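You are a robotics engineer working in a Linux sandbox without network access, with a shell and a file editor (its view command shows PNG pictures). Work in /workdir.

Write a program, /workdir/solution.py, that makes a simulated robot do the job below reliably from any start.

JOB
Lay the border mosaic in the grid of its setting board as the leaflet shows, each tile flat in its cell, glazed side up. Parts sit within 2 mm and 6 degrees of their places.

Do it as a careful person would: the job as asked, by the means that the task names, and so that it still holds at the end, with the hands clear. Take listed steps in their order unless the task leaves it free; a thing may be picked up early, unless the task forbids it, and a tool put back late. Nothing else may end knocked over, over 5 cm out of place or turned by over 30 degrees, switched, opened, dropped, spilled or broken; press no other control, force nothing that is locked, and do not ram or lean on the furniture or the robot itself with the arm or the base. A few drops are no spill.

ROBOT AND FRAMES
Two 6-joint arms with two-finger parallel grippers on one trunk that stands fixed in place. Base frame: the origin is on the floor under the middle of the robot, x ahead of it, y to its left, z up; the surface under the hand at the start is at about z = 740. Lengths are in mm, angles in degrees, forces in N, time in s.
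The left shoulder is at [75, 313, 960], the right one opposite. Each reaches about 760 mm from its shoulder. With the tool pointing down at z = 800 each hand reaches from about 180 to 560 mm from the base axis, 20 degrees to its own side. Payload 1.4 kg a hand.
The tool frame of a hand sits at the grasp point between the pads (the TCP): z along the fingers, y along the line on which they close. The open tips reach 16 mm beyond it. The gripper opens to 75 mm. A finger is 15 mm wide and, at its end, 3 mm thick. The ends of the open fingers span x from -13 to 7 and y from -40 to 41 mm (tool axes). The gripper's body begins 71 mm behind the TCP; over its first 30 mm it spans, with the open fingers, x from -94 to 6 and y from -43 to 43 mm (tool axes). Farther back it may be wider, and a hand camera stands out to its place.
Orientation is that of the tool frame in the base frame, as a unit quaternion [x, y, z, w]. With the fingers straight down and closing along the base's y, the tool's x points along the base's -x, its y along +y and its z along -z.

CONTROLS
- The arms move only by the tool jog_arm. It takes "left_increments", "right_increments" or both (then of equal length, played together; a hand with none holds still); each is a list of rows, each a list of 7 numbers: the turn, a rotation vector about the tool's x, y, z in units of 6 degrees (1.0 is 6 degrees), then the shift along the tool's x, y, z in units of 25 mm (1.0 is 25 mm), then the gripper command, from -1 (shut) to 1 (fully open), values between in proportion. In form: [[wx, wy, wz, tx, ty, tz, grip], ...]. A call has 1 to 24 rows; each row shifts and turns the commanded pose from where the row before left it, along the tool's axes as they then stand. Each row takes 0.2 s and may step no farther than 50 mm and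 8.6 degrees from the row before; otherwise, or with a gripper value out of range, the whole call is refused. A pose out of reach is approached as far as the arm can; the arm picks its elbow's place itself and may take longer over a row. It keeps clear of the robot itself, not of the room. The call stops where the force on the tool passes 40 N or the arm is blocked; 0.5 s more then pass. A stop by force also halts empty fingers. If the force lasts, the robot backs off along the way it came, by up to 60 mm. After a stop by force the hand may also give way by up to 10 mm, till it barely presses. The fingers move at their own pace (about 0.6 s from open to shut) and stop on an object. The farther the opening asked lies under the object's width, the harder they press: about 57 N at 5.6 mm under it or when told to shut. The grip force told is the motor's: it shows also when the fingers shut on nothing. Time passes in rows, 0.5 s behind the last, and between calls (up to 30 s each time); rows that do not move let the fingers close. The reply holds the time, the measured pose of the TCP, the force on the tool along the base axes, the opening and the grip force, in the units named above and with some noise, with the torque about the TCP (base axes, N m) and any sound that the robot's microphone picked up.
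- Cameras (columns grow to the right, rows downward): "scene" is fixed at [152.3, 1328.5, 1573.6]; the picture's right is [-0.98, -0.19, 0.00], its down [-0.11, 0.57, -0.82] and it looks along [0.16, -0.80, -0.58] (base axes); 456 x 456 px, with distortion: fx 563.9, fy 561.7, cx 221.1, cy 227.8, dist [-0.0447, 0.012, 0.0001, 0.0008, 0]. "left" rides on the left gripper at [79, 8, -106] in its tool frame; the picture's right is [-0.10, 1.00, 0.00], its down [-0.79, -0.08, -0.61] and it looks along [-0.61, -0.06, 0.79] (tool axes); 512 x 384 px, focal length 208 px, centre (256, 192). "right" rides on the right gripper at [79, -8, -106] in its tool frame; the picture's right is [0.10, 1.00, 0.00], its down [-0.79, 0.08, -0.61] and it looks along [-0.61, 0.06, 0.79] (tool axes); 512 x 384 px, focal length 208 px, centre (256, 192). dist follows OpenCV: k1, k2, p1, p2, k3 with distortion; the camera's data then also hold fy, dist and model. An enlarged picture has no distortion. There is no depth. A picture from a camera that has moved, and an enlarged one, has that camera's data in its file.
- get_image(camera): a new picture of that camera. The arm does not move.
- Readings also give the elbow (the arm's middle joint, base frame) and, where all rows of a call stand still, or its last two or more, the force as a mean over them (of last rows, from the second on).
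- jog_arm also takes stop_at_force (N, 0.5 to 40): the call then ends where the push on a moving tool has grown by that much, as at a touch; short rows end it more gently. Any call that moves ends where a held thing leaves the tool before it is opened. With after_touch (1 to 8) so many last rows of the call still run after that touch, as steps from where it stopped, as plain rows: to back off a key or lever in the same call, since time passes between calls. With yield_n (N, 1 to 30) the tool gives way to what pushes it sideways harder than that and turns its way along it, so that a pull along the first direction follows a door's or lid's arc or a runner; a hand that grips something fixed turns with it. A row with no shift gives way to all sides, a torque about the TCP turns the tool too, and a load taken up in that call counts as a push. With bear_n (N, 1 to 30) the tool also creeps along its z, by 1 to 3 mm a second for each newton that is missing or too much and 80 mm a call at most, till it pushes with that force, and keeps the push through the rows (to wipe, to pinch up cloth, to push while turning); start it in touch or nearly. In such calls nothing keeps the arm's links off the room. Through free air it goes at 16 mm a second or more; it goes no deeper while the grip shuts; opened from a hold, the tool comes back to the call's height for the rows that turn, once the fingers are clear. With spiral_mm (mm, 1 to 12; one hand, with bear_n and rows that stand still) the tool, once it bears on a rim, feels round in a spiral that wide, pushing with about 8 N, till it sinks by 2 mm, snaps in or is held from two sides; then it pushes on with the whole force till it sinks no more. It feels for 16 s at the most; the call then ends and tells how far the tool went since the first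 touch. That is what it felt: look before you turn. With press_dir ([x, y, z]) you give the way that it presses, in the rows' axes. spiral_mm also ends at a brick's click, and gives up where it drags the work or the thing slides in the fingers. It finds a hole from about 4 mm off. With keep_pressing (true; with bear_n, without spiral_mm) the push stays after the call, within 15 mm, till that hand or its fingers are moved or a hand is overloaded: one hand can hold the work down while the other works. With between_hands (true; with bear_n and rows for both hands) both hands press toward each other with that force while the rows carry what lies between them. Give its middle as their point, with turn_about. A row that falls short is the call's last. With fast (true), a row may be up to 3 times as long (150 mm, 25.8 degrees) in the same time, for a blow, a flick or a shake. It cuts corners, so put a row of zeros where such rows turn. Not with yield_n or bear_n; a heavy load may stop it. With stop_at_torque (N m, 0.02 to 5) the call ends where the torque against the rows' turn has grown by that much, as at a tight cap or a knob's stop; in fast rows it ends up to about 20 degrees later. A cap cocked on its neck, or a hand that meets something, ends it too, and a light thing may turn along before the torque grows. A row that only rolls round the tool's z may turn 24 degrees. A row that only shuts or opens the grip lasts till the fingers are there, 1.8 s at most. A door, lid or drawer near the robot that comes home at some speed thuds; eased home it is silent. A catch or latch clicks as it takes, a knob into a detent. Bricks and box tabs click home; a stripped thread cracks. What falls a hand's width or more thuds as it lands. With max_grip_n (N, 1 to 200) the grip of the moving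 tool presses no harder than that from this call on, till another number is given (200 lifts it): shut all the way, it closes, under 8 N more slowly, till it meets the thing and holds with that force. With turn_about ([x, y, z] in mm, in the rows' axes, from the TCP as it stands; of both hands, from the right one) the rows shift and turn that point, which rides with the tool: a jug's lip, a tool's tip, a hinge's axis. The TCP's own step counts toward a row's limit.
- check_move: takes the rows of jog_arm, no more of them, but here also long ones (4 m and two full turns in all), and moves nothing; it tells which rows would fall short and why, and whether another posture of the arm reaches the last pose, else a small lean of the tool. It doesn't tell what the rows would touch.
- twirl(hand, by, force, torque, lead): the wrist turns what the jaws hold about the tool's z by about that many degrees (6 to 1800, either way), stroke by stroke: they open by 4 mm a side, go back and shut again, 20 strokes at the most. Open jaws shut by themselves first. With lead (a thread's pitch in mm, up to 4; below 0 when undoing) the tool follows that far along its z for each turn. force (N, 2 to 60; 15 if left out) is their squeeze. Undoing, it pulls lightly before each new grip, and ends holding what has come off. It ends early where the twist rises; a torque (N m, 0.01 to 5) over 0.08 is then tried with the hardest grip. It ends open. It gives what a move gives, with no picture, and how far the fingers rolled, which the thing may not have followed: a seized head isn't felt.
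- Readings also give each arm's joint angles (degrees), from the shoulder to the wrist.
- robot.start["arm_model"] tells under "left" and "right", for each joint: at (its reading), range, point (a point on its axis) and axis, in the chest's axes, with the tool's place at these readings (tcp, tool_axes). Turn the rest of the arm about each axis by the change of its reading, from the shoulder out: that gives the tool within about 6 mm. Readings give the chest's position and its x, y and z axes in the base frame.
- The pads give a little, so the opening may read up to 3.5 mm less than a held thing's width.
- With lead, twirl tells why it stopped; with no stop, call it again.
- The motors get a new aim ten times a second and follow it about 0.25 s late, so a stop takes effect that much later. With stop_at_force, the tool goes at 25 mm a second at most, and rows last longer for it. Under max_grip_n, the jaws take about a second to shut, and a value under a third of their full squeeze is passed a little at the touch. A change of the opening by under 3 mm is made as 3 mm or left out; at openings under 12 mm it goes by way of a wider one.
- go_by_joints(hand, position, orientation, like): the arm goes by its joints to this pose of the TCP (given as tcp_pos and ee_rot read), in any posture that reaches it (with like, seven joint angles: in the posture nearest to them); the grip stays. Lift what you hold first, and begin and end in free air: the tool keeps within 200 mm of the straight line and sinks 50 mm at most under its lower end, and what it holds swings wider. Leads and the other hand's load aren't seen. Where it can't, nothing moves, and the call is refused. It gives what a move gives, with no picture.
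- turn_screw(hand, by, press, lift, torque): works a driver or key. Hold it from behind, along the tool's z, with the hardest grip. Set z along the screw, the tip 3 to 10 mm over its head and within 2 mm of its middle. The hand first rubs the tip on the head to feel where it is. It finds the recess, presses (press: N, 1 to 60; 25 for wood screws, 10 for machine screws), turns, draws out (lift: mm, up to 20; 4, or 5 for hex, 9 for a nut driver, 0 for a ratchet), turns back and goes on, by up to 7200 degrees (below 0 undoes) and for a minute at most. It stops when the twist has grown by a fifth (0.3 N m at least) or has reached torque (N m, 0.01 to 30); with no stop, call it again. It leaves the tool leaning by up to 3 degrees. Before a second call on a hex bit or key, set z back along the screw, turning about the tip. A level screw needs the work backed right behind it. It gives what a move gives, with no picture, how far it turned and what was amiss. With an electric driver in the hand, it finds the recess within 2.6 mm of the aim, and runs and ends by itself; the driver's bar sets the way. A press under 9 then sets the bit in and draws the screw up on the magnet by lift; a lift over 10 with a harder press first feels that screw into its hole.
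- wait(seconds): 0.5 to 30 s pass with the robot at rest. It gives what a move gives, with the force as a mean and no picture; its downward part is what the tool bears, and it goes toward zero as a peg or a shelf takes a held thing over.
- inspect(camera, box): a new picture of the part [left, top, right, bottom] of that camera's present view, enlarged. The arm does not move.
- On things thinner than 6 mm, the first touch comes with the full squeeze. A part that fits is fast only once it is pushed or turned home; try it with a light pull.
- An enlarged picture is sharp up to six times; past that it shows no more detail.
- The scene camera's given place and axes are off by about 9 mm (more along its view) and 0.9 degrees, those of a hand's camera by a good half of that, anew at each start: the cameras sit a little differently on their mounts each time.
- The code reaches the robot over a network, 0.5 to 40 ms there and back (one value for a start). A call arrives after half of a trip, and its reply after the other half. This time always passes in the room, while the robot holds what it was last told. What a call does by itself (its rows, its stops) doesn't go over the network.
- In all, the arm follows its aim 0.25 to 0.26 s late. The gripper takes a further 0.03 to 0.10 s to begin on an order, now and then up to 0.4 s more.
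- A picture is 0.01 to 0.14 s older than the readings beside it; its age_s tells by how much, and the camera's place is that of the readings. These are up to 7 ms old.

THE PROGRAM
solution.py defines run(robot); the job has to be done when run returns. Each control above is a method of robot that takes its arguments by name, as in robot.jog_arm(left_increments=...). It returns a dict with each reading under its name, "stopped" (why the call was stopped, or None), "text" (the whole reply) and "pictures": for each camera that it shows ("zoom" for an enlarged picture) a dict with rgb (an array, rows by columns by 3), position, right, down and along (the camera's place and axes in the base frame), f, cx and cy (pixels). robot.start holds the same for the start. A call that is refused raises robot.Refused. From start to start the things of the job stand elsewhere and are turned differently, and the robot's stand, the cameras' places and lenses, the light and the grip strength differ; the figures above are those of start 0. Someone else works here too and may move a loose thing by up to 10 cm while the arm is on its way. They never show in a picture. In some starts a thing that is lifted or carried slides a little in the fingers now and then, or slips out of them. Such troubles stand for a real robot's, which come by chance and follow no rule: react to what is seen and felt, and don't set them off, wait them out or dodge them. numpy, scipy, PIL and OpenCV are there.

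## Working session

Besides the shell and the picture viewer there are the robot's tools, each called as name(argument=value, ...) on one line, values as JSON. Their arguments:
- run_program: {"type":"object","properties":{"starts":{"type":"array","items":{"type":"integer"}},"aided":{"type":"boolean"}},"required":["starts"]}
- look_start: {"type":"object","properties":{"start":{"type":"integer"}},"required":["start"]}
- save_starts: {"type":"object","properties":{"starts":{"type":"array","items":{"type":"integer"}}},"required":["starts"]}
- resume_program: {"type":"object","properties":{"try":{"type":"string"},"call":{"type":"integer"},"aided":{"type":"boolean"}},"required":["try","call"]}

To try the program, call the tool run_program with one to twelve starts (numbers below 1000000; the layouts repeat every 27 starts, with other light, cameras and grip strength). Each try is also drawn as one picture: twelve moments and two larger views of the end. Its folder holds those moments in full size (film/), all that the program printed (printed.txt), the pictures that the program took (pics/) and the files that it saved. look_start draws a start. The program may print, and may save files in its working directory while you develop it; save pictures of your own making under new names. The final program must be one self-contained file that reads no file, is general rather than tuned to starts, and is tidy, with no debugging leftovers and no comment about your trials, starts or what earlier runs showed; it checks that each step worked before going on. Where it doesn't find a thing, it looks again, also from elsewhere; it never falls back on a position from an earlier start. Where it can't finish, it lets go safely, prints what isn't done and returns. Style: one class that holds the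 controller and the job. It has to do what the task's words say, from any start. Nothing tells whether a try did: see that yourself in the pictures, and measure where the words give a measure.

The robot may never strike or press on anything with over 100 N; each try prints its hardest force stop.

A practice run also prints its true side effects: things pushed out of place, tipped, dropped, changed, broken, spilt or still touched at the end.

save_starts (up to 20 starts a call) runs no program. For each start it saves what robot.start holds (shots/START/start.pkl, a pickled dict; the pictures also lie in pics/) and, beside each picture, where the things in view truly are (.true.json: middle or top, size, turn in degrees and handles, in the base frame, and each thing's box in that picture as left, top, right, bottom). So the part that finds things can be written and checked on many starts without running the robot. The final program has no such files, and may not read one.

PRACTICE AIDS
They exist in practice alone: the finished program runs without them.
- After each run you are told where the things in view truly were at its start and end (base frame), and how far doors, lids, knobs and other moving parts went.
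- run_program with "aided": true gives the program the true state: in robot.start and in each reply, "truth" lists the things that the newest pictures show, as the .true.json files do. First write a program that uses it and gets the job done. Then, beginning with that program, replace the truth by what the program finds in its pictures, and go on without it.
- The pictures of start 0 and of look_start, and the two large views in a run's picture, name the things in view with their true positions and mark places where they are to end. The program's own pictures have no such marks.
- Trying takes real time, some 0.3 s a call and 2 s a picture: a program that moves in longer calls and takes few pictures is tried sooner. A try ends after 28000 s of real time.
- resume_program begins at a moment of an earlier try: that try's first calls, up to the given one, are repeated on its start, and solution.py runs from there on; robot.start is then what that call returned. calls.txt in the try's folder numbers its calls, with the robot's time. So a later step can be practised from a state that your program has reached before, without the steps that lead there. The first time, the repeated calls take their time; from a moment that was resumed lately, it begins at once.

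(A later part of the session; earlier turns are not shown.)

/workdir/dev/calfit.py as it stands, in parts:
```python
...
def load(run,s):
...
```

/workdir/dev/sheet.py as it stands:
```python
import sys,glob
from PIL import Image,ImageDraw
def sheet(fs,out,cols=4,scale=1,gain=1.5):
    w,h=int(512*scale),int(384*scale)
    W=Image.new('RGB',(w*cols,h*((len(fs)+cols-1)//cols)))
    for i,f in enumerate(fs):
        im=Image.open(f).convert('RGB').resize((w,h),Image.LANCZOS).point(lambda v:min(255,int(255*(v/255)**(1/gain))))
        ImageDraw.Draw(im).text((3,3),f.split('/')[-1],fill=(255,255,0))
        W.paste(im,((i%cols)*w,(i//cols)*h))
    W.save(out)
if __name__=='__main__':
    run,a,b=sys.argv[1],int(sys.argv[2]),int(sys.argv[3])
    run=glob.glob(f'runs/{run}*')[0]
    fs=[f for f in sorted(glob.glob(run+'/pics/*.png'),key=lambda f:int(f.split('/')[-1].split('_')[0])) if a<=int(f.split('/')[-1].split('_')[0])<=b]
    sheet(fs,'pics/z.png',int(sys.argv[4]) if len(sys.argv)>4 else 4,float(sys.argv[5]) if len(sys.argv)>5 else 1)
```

```bash
mkdir -p /workdir/src; cd /workdir/src; cat > a_geom.py <<'E'
"""Lays the border mosaic into the grid of its setting board.

Lengths are in mm and angles in degrees. Poses are 4 x 4 matrices. The frame of a tile sits in the
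middle of its underside; that of the board in the middle of its grid, with x along it and z up.
"""
from itertools import product
from types import SimpleNamespace as Record

import cv2
import numpy as np
from numpy.linalg import inv, norm
from scipy.ndimage import gaussian_filter1d, map_coordinates
from scipy.optimize import least_squares
from scipy.spatial.transform import Rotation


# ------------------------------------------------------------------------------------ geometry

def pose(rotation=np.eye(3), position=(0, 0, 0)):
    matrix = np.eye(4)
    matrix[:3, :3], matrix[:3, 3] = rotation, np.ravel(position)
    return matrix


def shift(x=0, y=0, z=0):
    return pose(position=(x, y, z))


def turn(axis, angle):
    c, s = np.cos(np.radians(angle)), np.sin(np.radians(angle))
    i, j = {"x": (1, 2), "y": (2, 0), "z": (0, 1)}[axis]
    matrix = np.eye(4)
    matrix[i, i], matrix[i, j], matrix[j, i], matrix[j, j] = c, -s, s, c
    return matrix


def to_vector(matrix):
    """A pose as its position and rotation vector."""
    return np.r_[matrix[:3, 3], Rotation.from_matrix(matrix[:3, :3]).as_rotvec(degrees=True)]


def from_vector(vector):
    return pose(cv2.Rodrigues(np.radians(vector[3:]))[0], vector[:3])


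def apply(matrix, points):
    return np.asarray(points) @ matrix[:3, :3].T + matrix[:3, 3]


def unit(vectors):
    return vectors / (norm(vectors, axis=-1, keepdims=True) + 1e-12)


def heading(vector):
    return np.degrees(np.arctan2(vector[1], vector[0]))


def slope(matrix):
    """The angle between a frame's z and the vertical."""
    return np.degrees(np.arccos(np.clip(matrix[2, 2], -1, 1)))


def level(matrix, z):
    """The frame laid flat at height z."""
    return shift(*matrix[:2, 3], z) @ turn("z", heading(matrix[:, 0]))


def at_height(points, z):
    return np.c_[points, np.full(len(points), z)]


def outward(outline):
    """The outward normals of the sides of a counter-clockwise outline."""
    along = unit(np.roll(outline, -1, 0) - outline)
    return np.c_[along[:, 1], -along[:, 0]]


def inset(outline, margin):
    after = outward(outline)
    before = np.roll(after, 1, 0)
    return outline - margin * (before + after) / (1 + (before * after).sum(1))[:, None]


def rectangle(length, width):
    return np.array([[-1, -1], [1, -1], [1, 1], [-1, 1]]) * [length / 2, width / 2]


def project(view, points):
    """The pixels of points that are given in the camera's frame."""
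    return view.centre + view.f * points[..., :2] / np.maximum(points[..., 2:], 1)


def backproject(view, eye, pixels, z):
    """Where the rays through these pixels meet the height z."""
    rays = at_height((np.reshape(pixels, (-1, 2)) - view.centre) / view.f, 1) @ eye[:3, :3].T
    return eye[:3, 3] + rays * ((z - eye[2, 3]) / np.minimum(rays[:, 2], -1e-3))[:, None]


def sample(channel, pixels):
    return map_coordinates(channel, [pixels[..., 1] - 0.5, pixels[..., 0] - 0.5], order=1, mode="nearest")


def in_picture(view, pixels, margin):
    return ((pixels > margin) & (pixels < np.array(view.rgb.shape[1::-1]) - margin)).all(-1)


# ------------------------------------------------------------------------------------ the mosaic

JOINT, RIB_WIDTH, RIB_HEIGHT, BOARD_THICKNESS = 3.0, 1.4, 3.0, 20.0
PLAY = (JOINT - RIB_WIDTH) / 2
GRID, BOARD = (282.0, 97.0), (322.0, 137.0)
BISCUIT = 2.0


def tile_kind(name, cell, height=11.0, bevel=0.8, turns=(0, 180)):
    """A kind of tile, from the middle lines of the ribs round its cell."""
    cell = np.array(cell, float)
    outline = inset(cell, JOINT / 2)
    moments = cv2.moments(outline.astype(np.float32))
    middle = np.array([moments["m10"], moments["m01"]]) / moments["m00"]
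    outline = outline - middle
    rings = np.array([at_height(inset(outline, margin), z) for margin, z in
                      ((0, 0), (0, BISCUIT), (0, height - bevel), (bevel, height))])
    return Record(name=name, cell=cell - middle, middle=middle, outline=outline, rings=rings,
                  height=height, turns=turns, radius=norm(outline, axis=1).max())


LOZENGE = tile_kind("lozenge", [(24, 0), (0, 33.5), (-24, 0), (0, -33.5)])
WHITE = tile_kind("white corner", [(24, 0), (0, -33.5), (38, -33.5), (38, 0)], turns=(0,))
YELLOW = tile_kind("yellow corner", [(24, 0), (38, 0), (38, 33.5), (0, 33.5)], turns=(0,))
WIDE = tile_kind("wide bar", rectangle(27, 67))
NARROW = tile_kind("narrow bar", rectangle(19, 67))
PENCIL = tile_kind("pencil", rectangle(141, 15), height=14.0, bevel=3.0)

# The leaflet's steps in their order: the kind of tile, and x, y and turn of each of its cells.
STEPS = [(LOZENGE, [(-76, 0, 0), (65, 0, 0)]),
         (WHITE, list(product((-76, 65), [0], (0, 180)))),
         (YELLOW, list(product((-76, 65), [0], (0, 180)))),
         (WIDE, [(-127.5, 0, 0), (13.5, 0, 0)]),
         (NARROW, [(-28.5, 0, 0), (-9.5, 0, 0), (112.5, 0, 0), (131.5, 0, 0)]),
         (PENCIL, list(product((-70.5, 70.5), (-41, 41), [0])))]
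KINDS = [kind for kind, _ in STEPS]


def make_cells():
    return [Record(kind=kind, pose=shift(x, y) @ turn("z", angle) @ shift(*kind.middle), tile=None)
            for kind, places in STEPS for x, y, angle in places]


def rib_samples():
    """Points on the middle lines of the ribs, away from crossings, and the ribs' directions."""
    points, directions = [], []
    for cell in make_cells():
        corners = apply(cell.pose, at_height(cell.kind.cell, RIB_HEIGHT / 2))
        for a, b in zip(corners, np.roll(corners, -1, 0)):
            for distance in np.arange(0, norm(b - a), 0.5):
                points.append(a + unit(b - a) * distance)
                directions.append(unit(b - a))
    points, directions = np.array(points), np.array(directions)
    free, kept = np.ones(len(points), bool), []
    for i in range(len(points)):
        if free[i]:
            distance = norm(points - points[i], axis=1)
            if (abs(directions[distance < 4] @ directions[i]) > 0.99).all():
                kept.append(i)
                free &= distance > 2.4
    return points[kept], directions[kept]


RIB_POINTS, RIB_DIRECTIONS = rib_samples()

E
cat > b_vision.py <<'E'

# ------------------------------------------------------------------------------------ fitting

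def hidden_by(kind, tile, eye, points):
    """Which points lie behind or in a tile, seen from the point eye."""
    local = inv(tile)
    eye, rays = apply(local, eye), apply(local, points) - apply(local, eye)
    sides = outward(kind.outline)
    normals = np.r_[at_height(sides, 0), [[0, 0, 1], [0, 0, -1]]]
    limits = np.r_[(sides * kind.outline).sum(1), kind.height, 0]
    speed = rays @ normals.T + 1e-12
    when = (limits - normals @ eye) / speed
    enter, leave = np.where(speed < 0, when, 0).max(1), np.where(speed > 0, when, 1).min(1)
    return enter < np.minimum(leave, 1)


def across(view, seen, points, directions):
    """For points on lines of a thing: pixels, the lines' directions and normals, pixels per mm."""
    local = apply(seen, points)
    pixels = project(view, local)
    along = unit(project(view, apply(seen, points + 0.1 * directions)) - pixels)
    return pixels, along, along[:, ::-1] * [-1, 1], view.f / np.maximum(local[:, 2], 1)


def adjust(view, seen, points, normals, targets, weights, noise, prior, spread):
    """Moves a thing's pose in the camera till its points lie on the lines found in the picture.

    Returns the pose, the misses in pixels and the pose's covariance in the thing's own frame.
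    """
    stiffness = np.diag(1 / np.square(spread))
    for _ in range(4):
        local = apply(seen, points)
        miss = targets - (project(view, local) * normals).sum(1)
        pull = np.c_[normals, -(normals * local[:, :2]).sum(1) / local[:, 2]] * view.f / local[:, 2:]
        pull = pull @ seen[:3, :3]
        jacobian = np.c_[pull, np.radians(np.cross(points, pull))]
        weight = weights / noise ** 2 / (1 + (miss / noise) ** 2) ** 2
        covariance = inv(jacobian.T @ (jacobian * weight[:, None]) + stiffness)
        step = covariance @ (jacobian.T @ (miss * weight) + stiffness @ to_vector(inv(seen) @ prior))
        seen = seen @ from_vector(step)
    return seen, miss, covariance


def orange(view):
    return (view.rgb[..., 0] - view.rgb[..., 1]) / (view.rgb[..., 0] + 25) > 0.15


def fit_ribs(view, seen, spread, reaches, visible=slice(None), pivot=(0, 0, 0), prior=None):
    """Refines the board's pose in the camera on its ribs, searching less far round by round."""
    redness = view.rgb[..., 0] - view.rgb[..., 1]
    points, directions = RIB_POINTS[visible] - pivot, RIB_DIRECTIONS[visible]
    prior = (seen if prior is None else prior) @ shift(*pivot)
    seen = seen @ shift(*pivot)
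    for reach in reaches:
        pixels, along, normals, scale = across(view, seen, points, directions)
        offsets = np.linspace(-1, 1, 41) * ((reach + 1.7) * scale + 1.5)[:, None]
        line = pixels[:, None] + offsets[..., None] * normals[:, None]
        profile = sum(sample(redness, line + (k * scale[:, None] * along)[:, None]) for k in (-0.7, 0, 0.7)) / 3
        floor = np.percentile(profile, 15, axis=1, keepdims=True)
        peak = profile.max(1, keepdims=True) - floor
        mass = np.clip((profile - floor) / (peak + 1e-3) - 0.25, 0, 0.4)
        shown = in_picture(view, pixels, 6)
        good = shown & (peak[:, 0] > 15) & (mass[:, 0] == 0) & (mass[:, -1] == 0)
        if good.sum() < 8:
            return None
        targets = (pixels * normals).sum(1) + (mass * offsets).sum(1) / (mass.sum(1) + 1e-9)
        seen, miss, covariance = adjust(view, seen, points[good], normals[good], targets[good], 1.0,
                                        0.25 * reach * scale[good] + 0.1, prior, spread)
    matched = (abs(miss) < 0.25 * scale[good] + 0.15).sum()
    return Record(pose=seen @ shift(*-np.array(pivot)), matched=matched, share=matched / shown.sum(),
                  covariance=covariance)


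def search_ribs(view, seen, reach):
    """The board's pose in the camera, from a guess that may be off by reach."""
    distance = cv2.distanceTransform((~orange(view)).astype(np.uint8), cv2.DIST_L2, 3)
    steps = np.arange(-reach, reach + 1, 2.0)
    moves = at_height(np.array(list(product(steps, steps))), 0)
    guesses = []
    for angle, z in product((-4, -2, 0, 2, 4), (-reach / 2, 0, reach / 2)):
        turned = seen @ turn("z", angle) @ shift(z=z)
        local = apply(turned, RIB_POINTS[::4] + moves[:, None])
        pixels = project(view, local)
        near = np.maximum(1 - sample(distance, pixels) * local[..., 2] / view.f / 3, 0)
        scores = (near * in_picture(view, pixels, 0)).sum(1)
        guesses.append((scores.max(), turned @ shift(*moves[scores.argmax()])))
    guesses.sort(key=lambda guess: -guess[0])
    fits = [fit_ribs(view, guess, [10, 10, 10, 3, 3, 3], (4, 4, 3, 3, 2, 1.5, 1, 1)) for _, guess in guesses[:3]]
    return max(filter(None, fits), key=lambda fit: fit.matched, default=None)


def grid_pixels(view):
    """The pixels of the largest orange thing in a picture."""
    mask = orange(view)
    count, labels = cv2.connectedComponents(cv2.dilate(mask.astype(np.uint8), np.ones((5, 5))))
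    rows, columns = np.nonzero(mask & (labels == np.bincount(labels[mask], minlength=count).argmax()))
    return np.c_[columns, rows] + 0.5


def find_grid(view, eye, z):
    """The board's pose in a camera that sees all four corners of the grid."""
    pixels = grid_pixels(view)
    if len(pixels) < 200:
        return None
    points = backproject(view, eye, pixels, z)[:, :2]
    _, size, angle = cv2.minAreaRect(points.astype(np.float32))
    lens = np.array([[view.f, 0, view.centre[0]], [0, view.f, view.centre[1]], [0, 0, 1]])
    fits = []
    for flip in (0, 180):
        local = points @ turn("z", angle + flip + 90 * (size[1] > size[0]))[:2, :2]
        corners = pixels[(local @ rectangle(2, 2).T).argmax(0)]
        model = at_height(rectangle(*GRID), RIB_HEIGHT / 2)
        _, rotation, position = cv2.solvePnP(model, corners, lens, None, flags=cv2.SOLVEPNP_SQPNP)
        fits.append(search_ribs(view, pose(cv2.Rodrigues(rotation)[0], position), 6))
    best = max(filter(None, fits), key=lambda fit: fit.matched, default=None)
    return best if best and best.matched > 0.7 * len(RIB_POINTS) else None

E
cat > c_arm.py <<'E'

# ------------------------------------------------------------------------------------ the arm

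DOWN = pose(np.diag([-1.0, 1.0, -1.0]))
FINGER_REACH, FULL_OPENING = 16.0, 75.0


def read_pose(reply, side):
    return pose(Rotation.from_quat(reply[side + "_ee_rot"]).as_matrix(), reply[side + "_tcp_pos"])


def camera_pose(picture):
    axes = np.array([picture["right"], picture["down"], picture["along"]]).T
    return pose(Rotation.from_matrix(axes).as_matrix(), picture["position"])


def make_arm(start, side):
    """An arm with its links, as complex numbers (radius, height) at pitch zero, and its state.

    Its joints here are: bearing, shoulder, elbow, wrist pitch, wrist yaw and roll.
    """
    model, used = start["arm_model"][side], [0, 1, 3, 4, 5, 6]
    at, limits = np.array(model["at"])[used], np.array(model["range"])[used]
    points = np.array(model["point"])[used] + start["chest position"]
    axes = np.array(model["axis"])[used]
    tool = pose(Rotation.from_matrix(np.transpose(model["tool_axes"])).as_matrix(),
                np.add(model["tcp"], start["chest position"]))
    wrist = points[4] + axes[4] * ((points[5] - points[4]) @ axes[4])
    chain = apply(turn("z", at[0]), np.array([*points[1:4], wrist]) - points[0]) @ [1, 0, 1j]
    limits[0], limits[4] = -limits[0, ::-1], limits[4] - 90
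    read = read_pose(start, side)
    return Record(side=side, base=points[0], shoulder=chain[0], limits=limits, wrist=apply(inv(tool), wrist),
                  links=np.diff(chain) * np.exp(1j * np.radians(np.cumsum(at[1:4]))),
                  mount=inv(read) @ camera_pose(start["pictures"][side]), errors=np.zeros(12),
                  command=read, read=read, opening=FULL_OPENING, width=start[side + "_width"], force=np.zeros(3),
                  finger_marks=[])


def forward(arm, joints):
    pitch = np.cumsum(joints[1:4])
    wrist = arm.shoulder + (arm.links * np.exp(-1j * np.radians(pitch))).sum()
    return (shift(*arm.base) @ turn("z", joints[0]) @ shift(wrist.real, 0, wrist.imag) @ turn("y", pitch[2] - 180)
            @ turn("x", joints[4]) @ turn("z", joints[5]) @ DOWN @ shift(*-arm.wrist))


def inverse(arm, tool):
    """The joints for a pose of the tool; the elbow is straight where the pose is too far."""
    offset = apply(tool, arm.wrist) - arm.base
    bearing = heading(offset)
    r = turn("z", -bearing) @ tool @ DOWN
    pitch = 180 + np.degrees(np.arctan2(r[0, 2], r[2, 2]))
    yaw, roll = np.degrees([np.arcsin(np.clip(-r[1, 2], -1, 1)), np.arctan2(r[1, 0], r[1, 1])])
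    upper, fore, hand = arm.links
    span = norm(offset[:2]) + 1j * offset[2] - arm.shoulder - hand * np.exp(-1j * np.radians(pitch))
    bend = np.arccos(np.clip((abs(span) ** 2 - abs(upper) ** 2 - abs(fore) ** 2) / (2 * abs(upper * fore)), -1, 1))
    elbow = bend + np.angle(fore / upper)
    shoulder, elbow = np.degrees([np.angle((upper + fore * np.exp(-1j * elbow)) / span), elbow])
    return np.array([bearing, shoulder, elbow, pitch - shoulder - elbow, yaw, roll])


def true_tool(arm, read=None):
    """Where the tool truly is when the motors read this pose."""
    return forward(arm, inverse(arm, arm.read if read is None else read) + arm.errors[:6])


def true_mount(arm):
    return arm.mount @ from_vector(arm.errors[6:])


def motor_joints(arm, tool):
    return inverse(arm, tool) - arm.errors[:6]


def joint_room(arm, tool):
    """How far the joint nearest to its limit is from it; the arm is never quite stretched."""
    joints = motor_joints(arm, tool)
    return min((joints - arm.limits[:, 0]).min(), (arm.limits[:, 1] - joints).min(), joints[2] - 18)


def hand_pose(tip, yaw, lean=0):
    """The tool with the middle of its fingertips at tip, leaning the way its camera looks."""
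    return shift(*tip) @ turn("z", yaw) @ turn("y", -lean) @ DOWN @ shift(z=-FINGER_REACH)


def tip_of(tool):
    return apply(tool, [0, 0, FINGER_REACH])

E
cd /workdir; cat > dev/lib.py <<'E'
import glob,pickle,json,time,sys
for f in sorted(glob.glob('/workdir/src/[a-c]_*.py')): exec(compile(open(f).read(),f,'exec'))
np.set_printoptions(precision=2,suppress=True,linewidth=200)
def mkview(c): return Record(rgb=c['rgb'].astype(np.float32),f=c['f'],centre=np.array([c['cx'],c['cy']]),read=camera_pose(c))
E
cat > dev/t1.py <<'E'
t=__import__('time').time();exec(open('dev/lib.py').read());print('load',time.time()-t,len(RIB_POINTS))
for k in KINDS: print(k.name,k.outline.max(0)-k.outline.min(0),k.middle)
st=pickle.load(open('shots/0/start.pkl','rb'));arm=make_arm(st,'left');print(arm.links,arm.shoulder,arm.wrist,arm.limits.T)
L=pickle.load(open('runs/005_start0/log.pkl','rb'))
for r in L[:60:6]:
    if 'left_tcp_pos' in r:
        T=read_pose(r,'left');q=inverse(arm,T);print(q,r['left_joint angles'],abs(forward(arm,q)-T).max().round(6))
from PIL import Image
for n in ('007','009','011'):
    c=json.load(open(f'runs/004_start0/pics/{n}_left.json'));c=dict(c,rgb=np.array(Image.open(f'runs/004_start0/pics/{n}_left.png').convert('RGB')));v=mkview(c)
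    t=time.time();f=find_grid(v,v.read,761)
    if f: B=v.read@f.pose
    else: f=search_ribs(v,inv(v.read)@B,20)
    print(n,f.matched,f.share,to_vector(v.read@f.pose),time.time()-t)
E
python3 dev/t1.py
```

```text
load 0.8651065826416016 726
lozenge [44.31 61.85] [0. 0.]
white corner [33.58 30.5 ] [ 24.29 -19.2 ]
yellow corner [33.58 30.5 ] [24.29 19.2 ]
wide bar [24. 64.] [0. 0.]
narrow bar [16. 64.] [0. 0.]
pencil [138.  12.] [0. 0.]
[ -0.04+264.01j -59.96+245.02j   0.03 +73.96j] (20.039164601535944+40.89999999999998j) [ -43.92   -0.04 -166.25] [[-173.  -88.    2.  -88.  -88. -118.]
 [ 148.  118.  175.   88.   88.  118.]]
[ 0.34 22.09 96.63 61.29 -0.23 -0.45] [-0.3, 22.1, 0.0, 96.5, 61.3, 89.8, -0.5] 0.0
[-3.22 31.77 99.29 48.92 -0.23  3.  ] [3.2, 31.8, 0.0, 99.3, 48.9, 89.8, 3.0] 0.0
[ 38.85  16.52 115.71  39.64  -0.08  -0.2 ] [-38.8, 16.6, 0.0, 115.6, 39.8, 90.0, -0.2] 0.0
[37.24 46.66 67.56 57.84 -0.12  0.18] [-37.2, 46.6, 0.0, 67.5, 57.8, 89.9, 0.2] 0.0
[28.98 68.04 41.64 62.2  -0.19  0.16] [-28.9, 68.2, 0.0, 41.4, 62.3, 89.9, 0.2] 0.0
007 696 0.9872340425531915 [346.41 246.33 767.19  -3.28   1.24 -86.52] 0.24339079856872559
009 706 0.9915730337078652 [349.4  245.9  775.28  -2.73   2.09 -85.95] 0.23960113525390625
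011 388 0.9872773536895675 [349.71 243.8  768.44  -3.33   0.8  -86.89] 0.4765162467956543
```

```bash
cd /workdir; cat > src/d_ctrl.py <<'E'

# ------------------------------------------------------------------------------------ the job

class Trouble(Exception):
    """A step didn't work out."""


class MosaicSetter:
    """Drives both arms, keeps track of the board and the tiles, and lays the mosaic."""

    def __init__(self, robot):
        self.robot = robot
        self.arms = [make_arm(robot.start, side) for side in ("left", "right")]
        self.layer = self.helper = self.board = None
        self.board_views = []
        self.cells = make_cells()

    # -------------------------------------------------------------------------------- moving

    def jog(self, arm, steps, **options):
        """Plays steps that are given in the tool's frame, and tells whether all of them ran."""
        grip = float(np.clip(2 * arm.opening / FULL_OPENING - 1, -1, 1))
        rows = [[*(v[3:] / 6).tolist(), *(v[:3] / 25).tolist(), grip] for v in map(to_vector, steps)]
        for first in range(0, len(rows), 24):
            reply = self.robot.jog_arm(**{arm.side + "_increments": rows[first:first + 24]}, **options)
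            arm.read, arm.width = read_pose(reply, arm.side), reply[arm.side + "_width"]
            arm.force = np.array(reply[arm.side + "_contact_force"])
            if reply["stopped"] or "short by" in reply["text"]:
                return False
        return True

    def move(self, arm, *goals, stride=45, **options):
        """Takes the tool through these poses on arcs round the arm's foot."""
        def polar(tool):
            offset = tool[:3, 3] - arm.base
            return np.array([norm(offset[:2]), heading(offset), offset[2]])

        steps, start = [], arm.read
        for goal in goals:
            goal = forward(arm, motor_joints(arm, goal))
            joints, places = [inverse(arm, start), inverse(arm, goal)], [polar(start), polar(goal)]
            count, excess = 0, 2
            while excess > 1:
                count = max(count + 1, int(count * excess))
                path = []
                for q, (r, bearing, z) in zip(np.linspace(*joints, count + 1), np.linspace(*places, count + 1)):
                    path.append(pose(forward(arm, q)[:3, :3], arm.base + apply(turn("z", bearing), [r, 0, z])))
                leg = [inv(a) @ b for a, b in zip(path, path[1:])]
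                excess = max(max(norm(v[:3]) / stride, norm(v[3:]) / 8.4) for v in map(to_vector, leg))
            steps += leg
            start = goal
        return self.jog(arm, steps, **options)

    def settle(self, arm, goal, tolerance=0.5, tries=4):
        """Nudges the tool on until the fingertips are where they should be."""
        for _ in range(tries):
            error = to_vector(inv(true_tool(arm)) @ goal)
            if norm(tip_of(goal) - tip_of(true_tool(arm))) < tolerance and norm(error[3:]) < 0.7:
                return True
            self.move(arm, true_tool(arm) @ from_vector(0.75 * error))
        return False

    def set_opening(self, arm, opening, **options):
        arm.opening = opening
        self.jog(arm, [np.eye(4)], **options)

    def station(self, arm, bearing, radius, z, lean=0):
        """A pose that faces away from the arm's foot; bearings count towards the arm's own side."""
        bearing *= np.sign(arm.base[1])
        return hand_pose([*apply(turn("z", bearing), [radius, 0, 0])[:2] + arm.base[:2], z], bearing, lean)

    # -------------------------------------------------------------------------------- looking

    def snap(self, arm, point=None, zoom=1):
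        """A picture from the hand's camera, enlarged round a point in the room if one is given."""
        if point is None:
            picture = self.robot.get_image(camera=arm.side)["pictures"][arm.side]
        else:
            lens = self.robot.start["pictures"][arm.side]
            size = np.array(lens["rgb"].shape[1::-1])
            whole = Record(f=lens["f"], centre=np.array([lens["cx"], lens["cy"]]))
            half = size / 2 / zoom
            middle = np.clip(project(whole, apply(inv(true_tool(arm) @ true_mount(arm)), point)), half, size - half)
            box = np.r_[middle - half, middle + half].round().tolist()
            picture = self.robot.inspect(camera=arm.side, box=box)["pictures"]["zoom"]
        return Record(arm=arm, rgb=picture["rgb"].astype(np.float32), f=picture["f"], width=arm.width,
                      centre=np.array([picture["cx"], picture["cy"]]), read=camera_pose(picture) @ inv(arm.mount))

    @staticmethod
    def eye(view):
        """Where the camera truly was for a picture."""
        return true_tool(view.arm, view.read) @ true_mount(view.arm)

    def calibrate(self):
        """Fits the board's pose and the errors of joints and cameras to all views of the board."""
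        def misses(x):
            self.board = shift(*x[:3]) @ turn("z", x[3])
            parts = [[(x[2] - 760) / 4]]
            for arm, errors in zip(self.arms, x[4:].reshape(2, 12)):
                arm.errors = errors
                parts.append(errors / [1, 2, 2, 3, 3, 3, 4, 4, 4, 0.4, 0.4, 0.4])
                for point, ray in arm.finger_marks:
                    local = apply(inv(true_mount(arm)), point)
                    parts.append((local[:2] - ray * local[2]) / 0.1)
            for view, seen in self.board_views:
                tool = self.board @ inv(seen) @ inv(true_mount(view.arm))
                parts.append(to_vector(inv(true_tool(view.arm, view.read)) @ tool) / [1, 1, 0.6, 0.2, 0.2, 0.2])
            return np.concatenate(parts)

        guess = np.r_[self.board[:3, 3], heading(self.board[:, 0]), self.arms[0].errors, self.arms[1].errors]
        return misses(least_squares(misses, guess, max_nfev=15).x)

E
cat > dev/dbg.py <<'E'

import pickle, time, builtins
np.set_printoptions(precision=2,suppress=True,linewidth=200)
NOTES=[];TRUTH={}
class Spy:
    def __init__(s,r): s.r=r;s.start=r.start;s.Refused=r.Refused;s.n=0;s.t=0;s.last=None;s.truth=r.start.get('truth')
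    def __getattr__(s,name):
        def f(**k):
            s.n+=1;r=getattr(s.r,name)(**k);s.t=r.get('time_s',s.t);s.last=r
            if r.get('truth'): s.truth=r['truth']
            if r.get('stopped') or 'short by' in r.get('text','') or 'sound' in r.get('text','').lower(): log('  !',name,r.get('stopped'),r['text'][-250:].replace('\n',' | '))
            NOTES.append(dict(tag='call',n=s.n,name=name,args=k,reply={a:b for a,b in r.items() if a!='pictures'}))
            return r
        return f
SPY=None;LINES=[]
def log(*a):
    LINES.append(f'{SPY.n:4d} {SPY.t:6.1f} '+' '.join(f'{x:.2f}' if isinstance(x,float) else str(x) for x in a))
def note(tag,**k):
    for a,b in k.items():
        if isinstance(b,Record) and hasattr(b,'rgb'): k[a]=dict(n=b.n,side=b.arm.side,f=b.f,centre=b.centre,read=b.read,width=b.width,errors=b.arm.errors.copy(),mount=b.arm.mount,eye=MosaicSetter.eye(b))
        elif isinstance(b,Record) and hasattr(b,'rings'): k[a]=b.name
    NOTES.append(dict(tag=tag,n=SPY.n,**k))
_snap=MosaicSetter.snap
def snap(self,*a,**k):
    v=_snap(self,*a,**k);v.n=SPY.n;return v
MosaicSetter.snap=snap
def run(robot):
    global SPY
    SPY=Spy(robot);t=time.time();c=time.process_time()
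    try: main(SPY)
    except Exception:
        import traceback;log(traceback.format_exc());print(traceback.format_exc()[-600:])
    finally:
        st={a:b for a,b in robot.start.items() if a!='pictures'};st['pictures']={a:{k:v for k,v in b.items() if k!='rgb'} for a,b in robot.start['pictures'].items()}
        pickle.dump(dict(start=st,notes=NOTES),open('notes.pkl','wb'));open('log.txt','w').write('\n'.join(LINES)+'\n')
        print('calls',SPY.n,'sim',SPY.t,'real',round(time.time()-t),'cpu',round(time.process_time()-c))
E
cat > dev/e9.py <<'E'
def main(robot):
    m=MosaicSetter(robot);L,R=m.arms;views=[];truth={}
    def tr():
        for t in robot.truth or []: truth[tuple(t['centre'][:2])]=t
    m.move(R,m.station(R,40,280,950))
    for arm in (L,R):
        for b,r,lean in [(-35,290,0),(-35,430,22),(10,430,22),(10,290,0),(55,290,0),(55,430,22)]:
            m.move(arm,m.station(arm,b,r,950,lean));v=m.snap(arm);views.append(v);note('survey',view=v);tr()
        m.move(arm,m.station(arm,40,280,950))
    v=max(views,key=lambda v:len(grid_pixels(v)));b=np.median(backproject(v,m.eye(v),grid_pixels(v),761),axis=0);log('rough',b)
    yaw=heading(b-L.base);m.move(L,hand_pose(b+apply(turn('z',yaw),[20,0,170]),yaw));v=m.snap(L);f=find_grid(v,m.eye(v),761);log('grid',f and f.matched)
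    m.board=level(m.eye(v)@f.pose,760);m.board_views.append((v,f.pose));m.calibrate()
    def shot(arm,T):
        if joint_room(arm,T)<5: log('skip',motor_joints(arm,T));return
        m.move(arm,T);v=m.snap(arm);p=inv(m.eye(v))@m.board;f=search_ribs(v,p,20)
        log('cal',f and (f.matched,round(f.share,2),to_vector(inv(p)@f.pose)))
        if f and f.matched>100 and f.share>.7: m.board_views.append((v,f.pose));r=m.calibrate();log('   ',arm.errors,m.board[:3,3],float(np.std(r)));note('board',view=v,seen=f.pose)
    b=m.board[:3,3]
    for dy,lean,h,side in [(35,0,110,0),(80,0,80,0),(80,15,90,0),(30,20,80,50),(-30,15,80,-50),(-80,0,80,0),(-60,-10,110,0),(0,0,60,60),(0,0,60,-60)]:
        shot(L,hand_pose(b+apply(turn('z',yaw+dy),[35,side,h]),yaw+dy,lean))
    def fingers(arm):
        for w in (75,40,0):
            m.set_opening(arm,w);T=true_tool(arm)
            if w==75:
                for s in (-1,1): note('finger',view=m.snap(arm,apply(T,[0,s*38,10]),6))
            note('finger',view=m.snap(arm,apply(T,[0,0,10]),3.5 if w else 6))
        m.set_opening(arm,75)
    fingers(L)
    names={'cor':0,'wid':0,'nar':0,'loz':0,'pen':0}
    for t in sorted(truth.values(),key=lambda t:heading(np.array(t['centre'])-L.base)):
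        c=np.array([*t['centre'][:2],740.]);r=norm(c[:2]-L.base[:2]);k=t['name'][:3]
        if r<240 or r>560 or c[1]<0 or names[k]>=(3 if k=='cor' else 1): continue
        names[k]+=1;y=heading(c-L.base);lean=max(0,(r-440)/4)
        up=hand_pose(c+[0,0,90],y,lean);m.move(L,up);note('far',view=m.snap(L,c,2),truth=t)
        m.move(L,hand_pose(c+[0,0,26],y,lean));note('near',view=m.snap(L,c,3),truth=t);m.move(L,up)
    m.move(L,m.station(L,40,280,950))
    yaw=heading(b-R.base)
    for dy,lean,r,z in [(0,15,430,900),(25,10,430,880),(-25,10,430,880),(0,25,470,930),(0,0,450,860)]:
        shot(R,hand_pose([*(R.base+apply(turn('z',yaw),[r,0,0]))[:2],z],yaw+dy,lean))
    m.move(R,m.station(R,-20,300,880));fingers(R)
    note('end',errors=[a.errors for a in m.arms],board=m.board,truth=list(truth.values()))
    if robot.start['left_tcp_pos'][0]==233.1:
        m.move(R,hand_pose([390,-40,960],0));m.set_opening(L,30)
        for roll in (0,90):
            T=shift(350,10,835)@turn('x',-65)@turn('z',roll)@DOWN@shift(z=-16)
            log(motor_joints(L,T));m.move(L,shift(0,60,60)@T,T);note('side',view=m.snap(R),tool=true_tool(L));note('side',view=m.snap(R,tip_of(T),6),tool=true_tool(L))
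E
cat > build.sh <<'E'
#!/bin/bash
cd /workdir; cat src/[a-y]_*.py dev/dbg.py "$@" > solution.py; python3 -m pyflakes solution.py 2>/dev/null; python3 -c "import solution"
E
chmod +x build.sh; ./build.sh dev/e9.py
```

```text
(no output)
```

run_program(starts=[0,2,7,12], aided=true)

```text
start 0: the program ran to its end; ended at 27 s after 29 calls; force stops 0; side effects: none; picture: runs/009_start0/film.png
truly, at the start (base frame, mm): wide bar tile middle [304.0, -132.0, 745.0], turned 87.0 degrees; lozenge tile middle [479.0, -101.0, 745.0], turned -88.0 degrees; narrow bar tile middle [426.0, 580.0, 745.0], turned -11.0 degrees; narrow bar tile middle [502.0, 66.0, 745.0], turned -178.0 degrees; corner tile middle [402.0, -4.0, 745.0], turned 153.0 degrees; corner tile middle [542.0, -12.0, 745.0], turned 125.0 degrees; corner tile middle [308.0, 497.0, 745.0], turned -77.0 degrees; corner tile middle [427.0, 662.0, 745.0], turned -29.0 degrees; pencil tile middle [235.0, 115.0, 747.0], turned 118.0 degrees; pencil tile middle [467.0, 144.0, 747.0], turned -88.0 degrees; wide bar tile middle [335.0, 662.0, 745.0], turned -96.0 degrees; lozenge tile middle [657.0, 494.0, 745.0], turned -165.0 degrees; narrow bar tile middle [233.0, -39.0, 745.0], turned -52.0 degrees; narrow bar tile middle [390.0, -138.0, 745.0], turned 100.0 degrees; corner tile middle [507.0, 548.0, 745.0], turned 48.0 degrees; corner tile middle [559.0, 473.0, 745.0], turned 52.0 degrees
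truly, at the end (base frame, mm): wide bar tile middle [304.0, -132.0, 745.0], turned 87.0 degrees; lozenge tile middle [479.0, -101.0, 745.0], turned -88.0 degrees; narrow bar tile middle [426.0, 580.0, 745.0], turned -11.0 degrees; narrow bar tile middle [502.0, 66.0, 745.0], turned -178.0 degrees; corner tile middle [402.0, -4.0, 745.0], turned 153.0 degrees; corner tile middle [542.0, -12.0, 745.0], turned 125.0 degrees; corner tile middle [308.0, 497.0, 745.0], turned -77.0 degrees; corner tile middle [427.0, 662.0, 745.0], turned -29.0 degrees; pencil tile middle [235.0, 115.0, 747.0], turned 118.0 degrees; pencil tile middle [467.0, 144.0, 747.0], turned -88.0 degrees; wide bar tile middle [335.0, 662.0, 745.0], turned -96.0 degrees; lozenge tile middle [657.0, 494.0, 745.0], turned -165.0 degrees; narrow bar tile middle [233.0, -39.0, 745.0], turned -52.0 degrees; narrow bar tile middle [390.0, -138.0, 745.0], turned 100.0 degrees; corner tile middle [507.0, 548.0, 745.0], turned 48.0 degrees; corner tile middle [559.0, 473.0, 745.0], turned 52.0 degrees
Traceback (most recent call last):
  File "solution.py", line 517, in run
    try: main(SPY)
         ~~~~^^^^^
  File "solution.py", line 535, in main
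    m.board=level(m.eye(v)@f.pose,760);m.board_views.append((v,f.pose));m.calibrate()
                           ^^^^^^
AttributeError: 'NoneType' object has no attribute 'pose'

calls 29 sim 27.4 real 40 cpu 0

start 2: the program ran to its end; ended at 85 s after 101 calls; force stops 0; side effects: none; picture: runs/009_start2/film.png
truly, at the start (base frame, mm): wide bar tile middle [257.0, -218.0, 745.0], turned 130.0 degrees; lozenge tile middle [236.0, 46.0, 745.0], turned 141.0 degrees; narrow bar tile middle [218.0, 565.0, 745.0], turned 22.0 degrees; narrow bar tile middle [463.0, 36.0, 745.0], turned -178.0 degrees; corner tile middle [445.0, -37.0, 745.0], turned -113.0 degrees; corner tile middle [586.0, 49.0, 745.0], turned -80.0 degrees; corner tile middle [258.0, 459.0, 745.0], turned -86.0 degrees; corner tile middle [670.0, 552.0, 745.0], turned -148.0 degrees; pencil tile middle [535.0, 261.0, 747.0], turned -100.0 degrees; pencil tile middle [635.0, -106.0, 747.0], turned -122.0 degrees; wide bar tile middle [298.0, 562.0, 745.0], turned 119.0 degrees; lozenge tile middle [462.0, 572.0, 745.0], turned 72.0 degrees; narrow bar tile middle [309.0, -23.0, 745.0], turned -96.0 degrees; narrow bar tile middle [394.0, -159.0, 745.0], turned -131.0 degrees; corner tile middle [383.0, 635.0, 745.0], turned 153.0 degrees; corner tile middle [246.0, 300.0, 745.0], turned 103.0 degrees
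truly, at the end (base frame, mm): wide bar tile middle [257.0, -218.0, 745.0], turned 130.0 degrees; lozenge tile middle [236.0, 46.0, 745.0], turned 141.0 degrees; narrow bar tile middle [218.0, 565.0, 745.0], turned 22.0 degrees; narrow bar tile middle [463.0, 36.0, 745.0], turned -178.0 degrees; corner tile middle [586.0, 49.0, 745.0], turned -80.0 degrees; corner tile middle [258.0, 459.0, 745.0], turned -86.0 degrees; corner tile middle [670.0, 552.0, 745.0], turned -148.0 degrees; pencil tile middle [535.0, 261.0, 747.0], turned -100.0 degrees; pencil tile middle [635.0, -106.0, 747.0], turned -122.0 degrees; wide bar tile middle [298.0, 562.0, 745.0], turned 119.0 degrees; lozenge tile middle [462.0, 572.0, 745.0], turned 72.0 degrees; narrow bar tile middle [309.0, -23.0, 745.0], turned -96.0 degrees; narrow bar tile middle [394.0, -159.0, 745.0], turned -131.0 degrees; corner tile middle [383.0, 635.0, 745.0], turned 153.0 degrees; corner tile middle [246.0, 300.0, 745.0], turned 103.0 degrees; corner tile middle [231.0, -97.0, 745.0], turned -39.0 degrees
calls 101 sim 85.4 real 127 cpu 5

start 7: the program ran to its end; ended at 77 s after 97 calls; force stops 0; side effects: none; picture: runs/009_start7/film.png
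truly, at the start (base frame, mm): wide bar tile middle [351.0, -249.0, 745.0], turned 93.0 degrees; lozenge tile middle [559.0, 131.0, 745.0], turned 52.0 degrees; narrow bar tile middle [612.0, 579.0, 745.0], turned -130.0 degrees; narrow bar tile middle [552.0, -154.0, 745.0], turned -29.0 degrees; corner tile middle [466.0, -321.0, 745.0], turned 134.0 degrees; corner tile middle [384.0, -7.0, 745.0], turned 93.0 degrees; corner tile middle [457.0, 413.0, 745.0], turned -100.0 degrees; corner tile middle [524.0, 621.0, 745.0], turned 172.0 degrees; pencil tile middle [572.0, 0.0, 747.0], turned 73.0 degrees; pencil tile middle [525.0, 250.0, 747.0], turned 159.0 degrees; wide bar tile middle [317.0, 459.0, 745.0], turned -169.0 degrees; lozenge tile middle [453.0, 535.0, 745.0], turned -100.0 degrees; narrow bar tile middle [308.0, -24.0, 745.0], turned -71.0 degrees; narrow bar tile middle [462.0, -132.0, 745.0], turned -163.0 degrees; corner tile middle [373.0, 637.0, 745.0], turned 3.0 degrees; corner tile middle [248.0, 528.0, 745.0], turned -169.0 degrees
truly, at the end (base frame, mm): wide bar tile middle [351.0, -249.0, 745.0], turned 93.0 degrees; lozenge tile middle [559.0, 131.0, 745.0], turned 52.0 degrees; narrow bar tile middle [612.0, 579.0, 745.0], turned -130.0 degrees; narrow bar tile middle [552.0, -154.0, 745.0], turned -29.0 degrees; corner tile middle [466.0, -321.0, 745.0], turned 134.0 degrees; corner tile middle [384.0, -7.0, 745.0], turned 93.0 degrees; corner tile middle [457.0, 413.0, 745.0], turned -100.0 degrees; corner tile middle [524.0, 621.0, 745.0], turned 172.0 degrees; pencil tile middle [572.0, 0.0, 747.0], turned 73.0 degrees; pencil tile middle [525.0, 250.0, 747.0], turned 159.0 degrees; wide bar tile middle [317.0, 459.0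, 745.0], turned -169.0 degrees; lozenge tile middle [453.0, 535.0, 745.0], turned -100.0 degrees; narrow bar tile middle [308.0, -24.0, 745.0], turned -71.0 degrees; narrow bar tile middle [462.0, -132.0, 745.0], turned -163.0 degrees; corner tile middle [373.0, 637.0, 745.0], turned 3.0 degrees; corner tile middle [248.0, 528.0, 745.0], turned -169.0 degrees
calls 97 sim 76.8 real 119 cpu 4

start 12: the program ran to its end; ended at 83 s after 97 calls; force stops 0; side effects: none; picture: runs/009_start12/film.png
truly, at the start (base frame, mm): wide bar tile middle [350.0, 182.0, 745.0], turned 6.0 degrees; lozenge tile middle [686.0, -117.0, 745.0], turned -9.0 degrees; narrow bar tile middle [551.0, 556.0, 745.0], turned 169.0 degrees; narrow bar tile middle [421.0, -192.0, 745.0], turned -165.0 degrees; corner tile middle [358.0, -182.0, 745.0], turned 48.0 degrees; corner tile middle [462.0, -328.0, 745.0], turned 64.0 degrees; corner tile middle [470.0, 361.0, 745.0], turned -130.0 degrees; corner tile middle [694.0, 380.0, 745.0], turned 6.0 degrees; pencil tile middle [569.0, -99.0, 747.0], turned -93.0 degrees; pencil tile middle [576.0, 85.0, 747.0], turned -73.0 degrees; wide bar tile middle [530.0, 460.0, 745.0], turned -2.0 degrees; lozenge tile middle [729.0, 463.0, 745.0], turned 101.0 degrees; narrow bar tile middle [509.0, -100.0, 745.0], turned -56.0 degrees; narrow bar tile middle [487.0, -221.0, 745.0], turned -138.0 degrees; corner tile middle [368.0, 562.0, 745.0], turned 24.0 degrees; corner tile middle [348.0, 397.0, 745.0], turned -148.0 degrees
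truly, at the end (base frame, mm): wide bar tile middle [350.0, 182.0, 745.0], turned 6.0 degrees; lozenge tile middle [686.0, -117.0, 745.0], turned -9.0 degrees; narrow bar tile middle [551.0, 556.0, 745.0], turned 169.0 degrees; narrow bar tile middle [421.0, -192.0, 745.0], turned -165.0 degrees; corner tile middle [358.0, -182.0, 745.0], turned 48.0 degrees; corner tile middle [462.0, -328.0, 745.0], turned 64.0 degrees; corner tile middle [470.0, 361.0, 745.0], turned -130.0 degrees; corner tile middle [694.0, 380.0, 745.0], turned 6.0 degrees; pencil tile middle [569.0, -99.0, 747.0], turned -93.0 degrees; pencil tile middle [576.0, 85.0, 747.0], turned -73.0 degrees; wide bar tile middle [530.0, 460.0, 745.0], turned -2.0 degrees; lozenge tile middle [729.0, 463.0, 745.0], turned 101.0 degrees; narrow bar tile middle [509.0, -100.0, 745.0], turned -56.0 degrees; narrow bar tile middle [487.0, -221.0, 745.0], turned -138.0 degrees; corner tile middle [368.0, 562.0, 745.0], turned 24.0 degrees; corner tile middle [348.0, 397.0, 745.0], turned -148.0 degrees
calls 97 sim 82.5 real 123 cpu 3
```

```bash
cd /workdir; cat runs/009_start0/log.txt | head -3; cut -c1-170 runs/009_start2/log.txt; tail -2 runs/009_start7/log.txt; tail -2 runs/009_start12/log.txt; python3 dev/sheet.py 009_start0 1 29 5 0.7
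```

```text
  27   25.2 rough [346.21 207.81 761.  ]
  29   27.4 grid None
  29   27.4 Traceback (most recent call last):
  27   25.0 rough [356.01 173.51 761.  ]
  29   27.4 grid 693
  31   29.3 cal (np.int64(687), np.float64(0.99), array([-5.64, -3.36, -0.76,  0.59,  0.14,  0.13]))
  31   29.3     [-0.   -0.27  0.92  2.61  1.25  3.94 -1.25 -2.83 -1.64  0.08  0.27  0.15] [347.28 199.27 760.15] 0.41
  33   31.1 cal (np.int64(515), np.float64(0.95), array([-2.22, -0.98,  0.43,  0.06, -0.07,  0.02]))
  33   31.1     [-0.   -0.33  0.67  2.96  1.25  3.37 -1.92 -4.85 -2.23  0.04  0.27  0.18] [345.23 199.88 761.04] 0.42
  35   32.4 cal (np.int64(458), np.float64(0.96), array([-0.95,  0.62,  0.33, -0.18,  0.27,  0.07]))
  35   32.4     [-0.   -0.46  0.95  2.79  1.2   4.24 -0.63 -4.08 -3.03  0.06  0.31  0.16] [344.75 200.06 761.8 ] 0.42
  37   34.7 cal (np.int64(498), np.float64(0.96), array([-0.78,  1.41,  0.41,  0.54,  0.18,  0.02]))
  37   34.7     [-0.   -0.73  1.37  2.83  1.28  4.52 -0.47 -3.6  -3.4   0.06  0.2   0.06] [343.02 200.47 762.4 ] 0.52
  39   37.1 cal (np.int64(454), np.float64(0.98), array([ 1.85, -0.37,  0.08,  0.04, -0.38, -0.13]))
  39   37.1     [-0.   -0.88  1.57  2.73  1.43  4.44 -0.44 -3.65 -3.72  0.19  0.13  0.01] [342.17 200.79 762.37] 0.54
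  41   39.4 cal (np.int64(519), np.float64(0.94), array([-0.28, -0.19,  0.81,  0.25,  0.04, -0.3 ]))
  41   39.4     [-0.   -0.72  1.36  2.86  1.4   4.37 -0.3  -3.82 -3.96  0.12  0.11 -0.01] [342.36 200.74 762.65] 0.58
  43   41.0 cal (np.int64(543), np.float64(0.92), array([-0.85, -1.44,  1.07, -0.06,  0.19, -0.19]))
  43   41.0     [ 0.   -0.56  1.34  2.72  1.35  4.39 -0.12 -3.75 -4.34  0.1   0.14  0.01] [342.54 200.6  762.33] 0.61
  45   43.5 cal (np.int64(608), np.float64(0.98), array([ 0.56, -0.55, -0.37, -0.15,  0.05,  0.02]))
  45   43.5     [-0.   -0.69  1.42  2.74  1.34  4.36 -0.11 -3.67 -4.33  0.09  0.15  0.01] [342.17 200.65 762.69] 0.60
  47   45.1 cal (np.int64(537), np.float64(0.98), array([-0.25,  0.31,  1.  ,  0.2 , -0.14,  0.16]))
  47   45.1     [ 0.   -0.39  1.11  2.78  1.34  4.39 -0.11 -3.71 -4.59  0.1   0.15  0.01] [343.16 200.33 762.51] 0.63
  89   77.0 cal (np.int64(549), np.float64(0.76), array([-4.06, 19.73, 12.25,  1.26, -0.2 , -0.33]))
  89   77.0     [ 0.51  0.53  1.03 -0.9   1.44  0.87  1.36 -4.79 -1.78 -0.1   0.03 -0.03] [345.88 207.39 763.59] 0.65
  89   77.0 skip [59.49 70.39  7.84 91.99  2.67 23.16]
  89   77.0 skip [ 58.22  70.39   7.84  91.99  -5.54 -24.91]
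  91   78.4 cal (np.int64(575), np.float64(0.79), array([ 0.54,  2.32, -0.22,  0.36, -0.02, -0.15]))
  91   78.4     [ 0.74  0.32  1.24 -0.83  1.45  0.51  0.13 -4.81 -1.72 -0.09  0.02  0.  ] [345.7  206.85 763.95] 0.65
  91   78.4 skip [58.63 76.05  7.63 95.59 -1.45 -0.51]
  87   70.7 skip [59.02 66.08  5.19 83.73  0.    0.  ]
  87   70.7 skip [59.02 77.63  5.19 97.18  0.    0.  ]
  87   76.3     [ 0.09  0.9   0.15 -3.94  0.82 -0.58  0.44 -3.13 -0.64 -0.11 -0.    0.  ] [473.54 159.57 760.59] 0.51
  87   76.3 skip [47.47 74.05  9.97 98.86 -0.82  0.59]
```

View /workdir/pics/z.png

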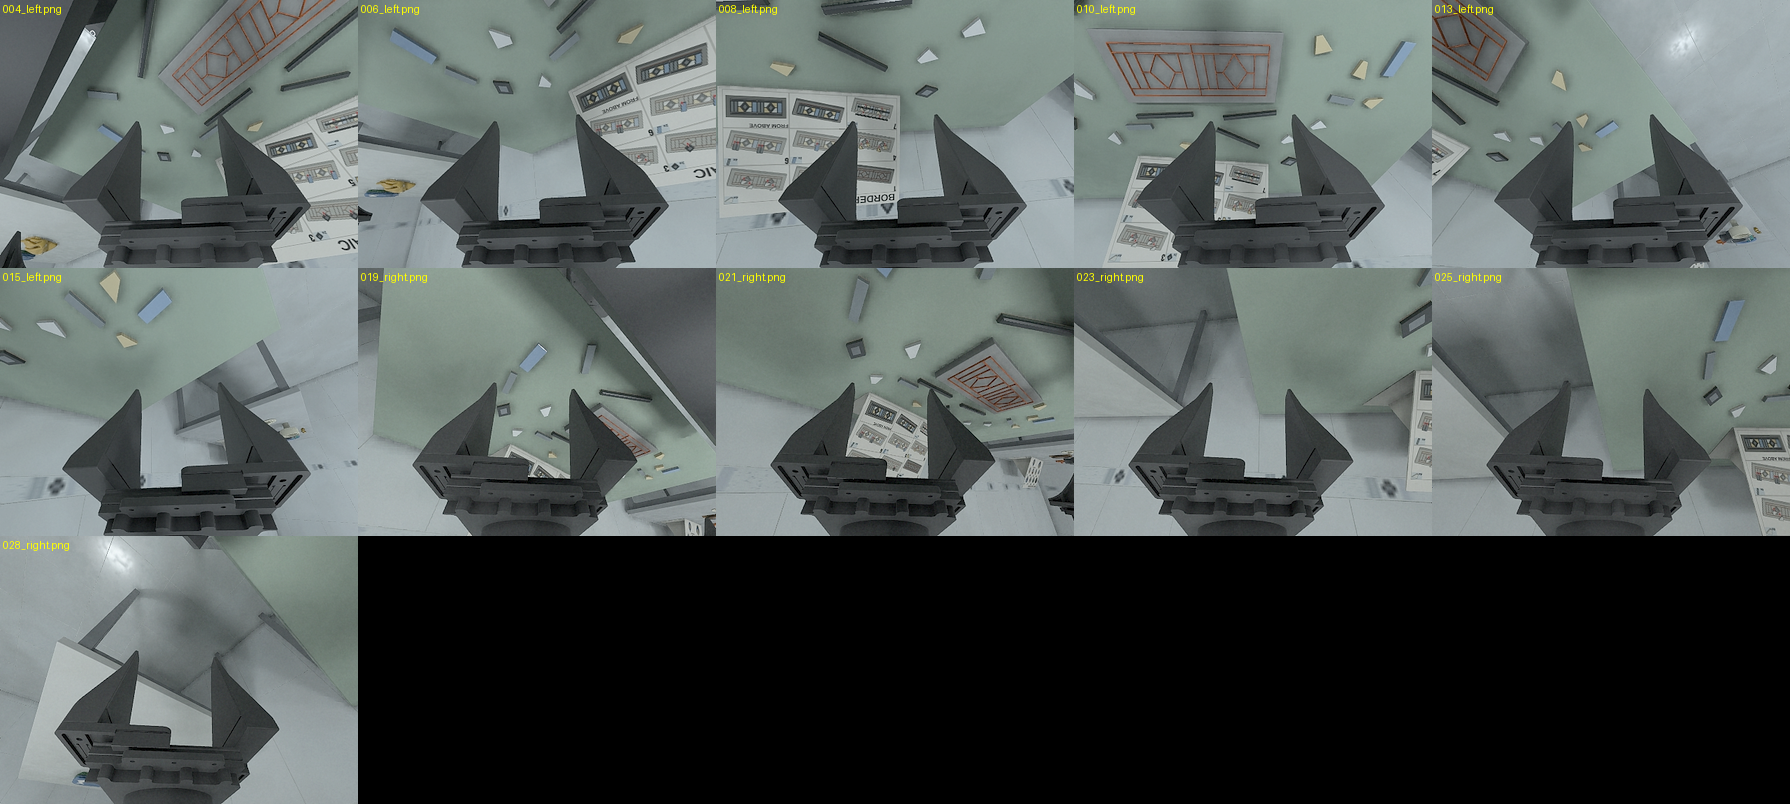

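```bash
cd /workdir; python3 - <<'E'
import sys,pickle,glob;sys.path.insert(0,'dev')
from sheet import sheet
N=pickle.load(open('runs/009_start2/notes.pkl','rb'))['notes']
f=[glob.glob(f"runs/009_start2/pics/{x['view']['n']:03d}_*.png")[0] for x in N if x['tag']=='finger'][:5]
g=[glob.glob(f"runs/009_start2/pics/{x['view']['n']:03d}_*.png")[0] for x in N if x['tag']=='near'][:6]
sheet(['runs/009_start0/pics/029_left.png']+f+g,'pics/z.png',4,.9)
E
```

```text
Traceback (most recent call last):
  File "<stdin>", line 4, in <module>
IndexError: list index out of range
```

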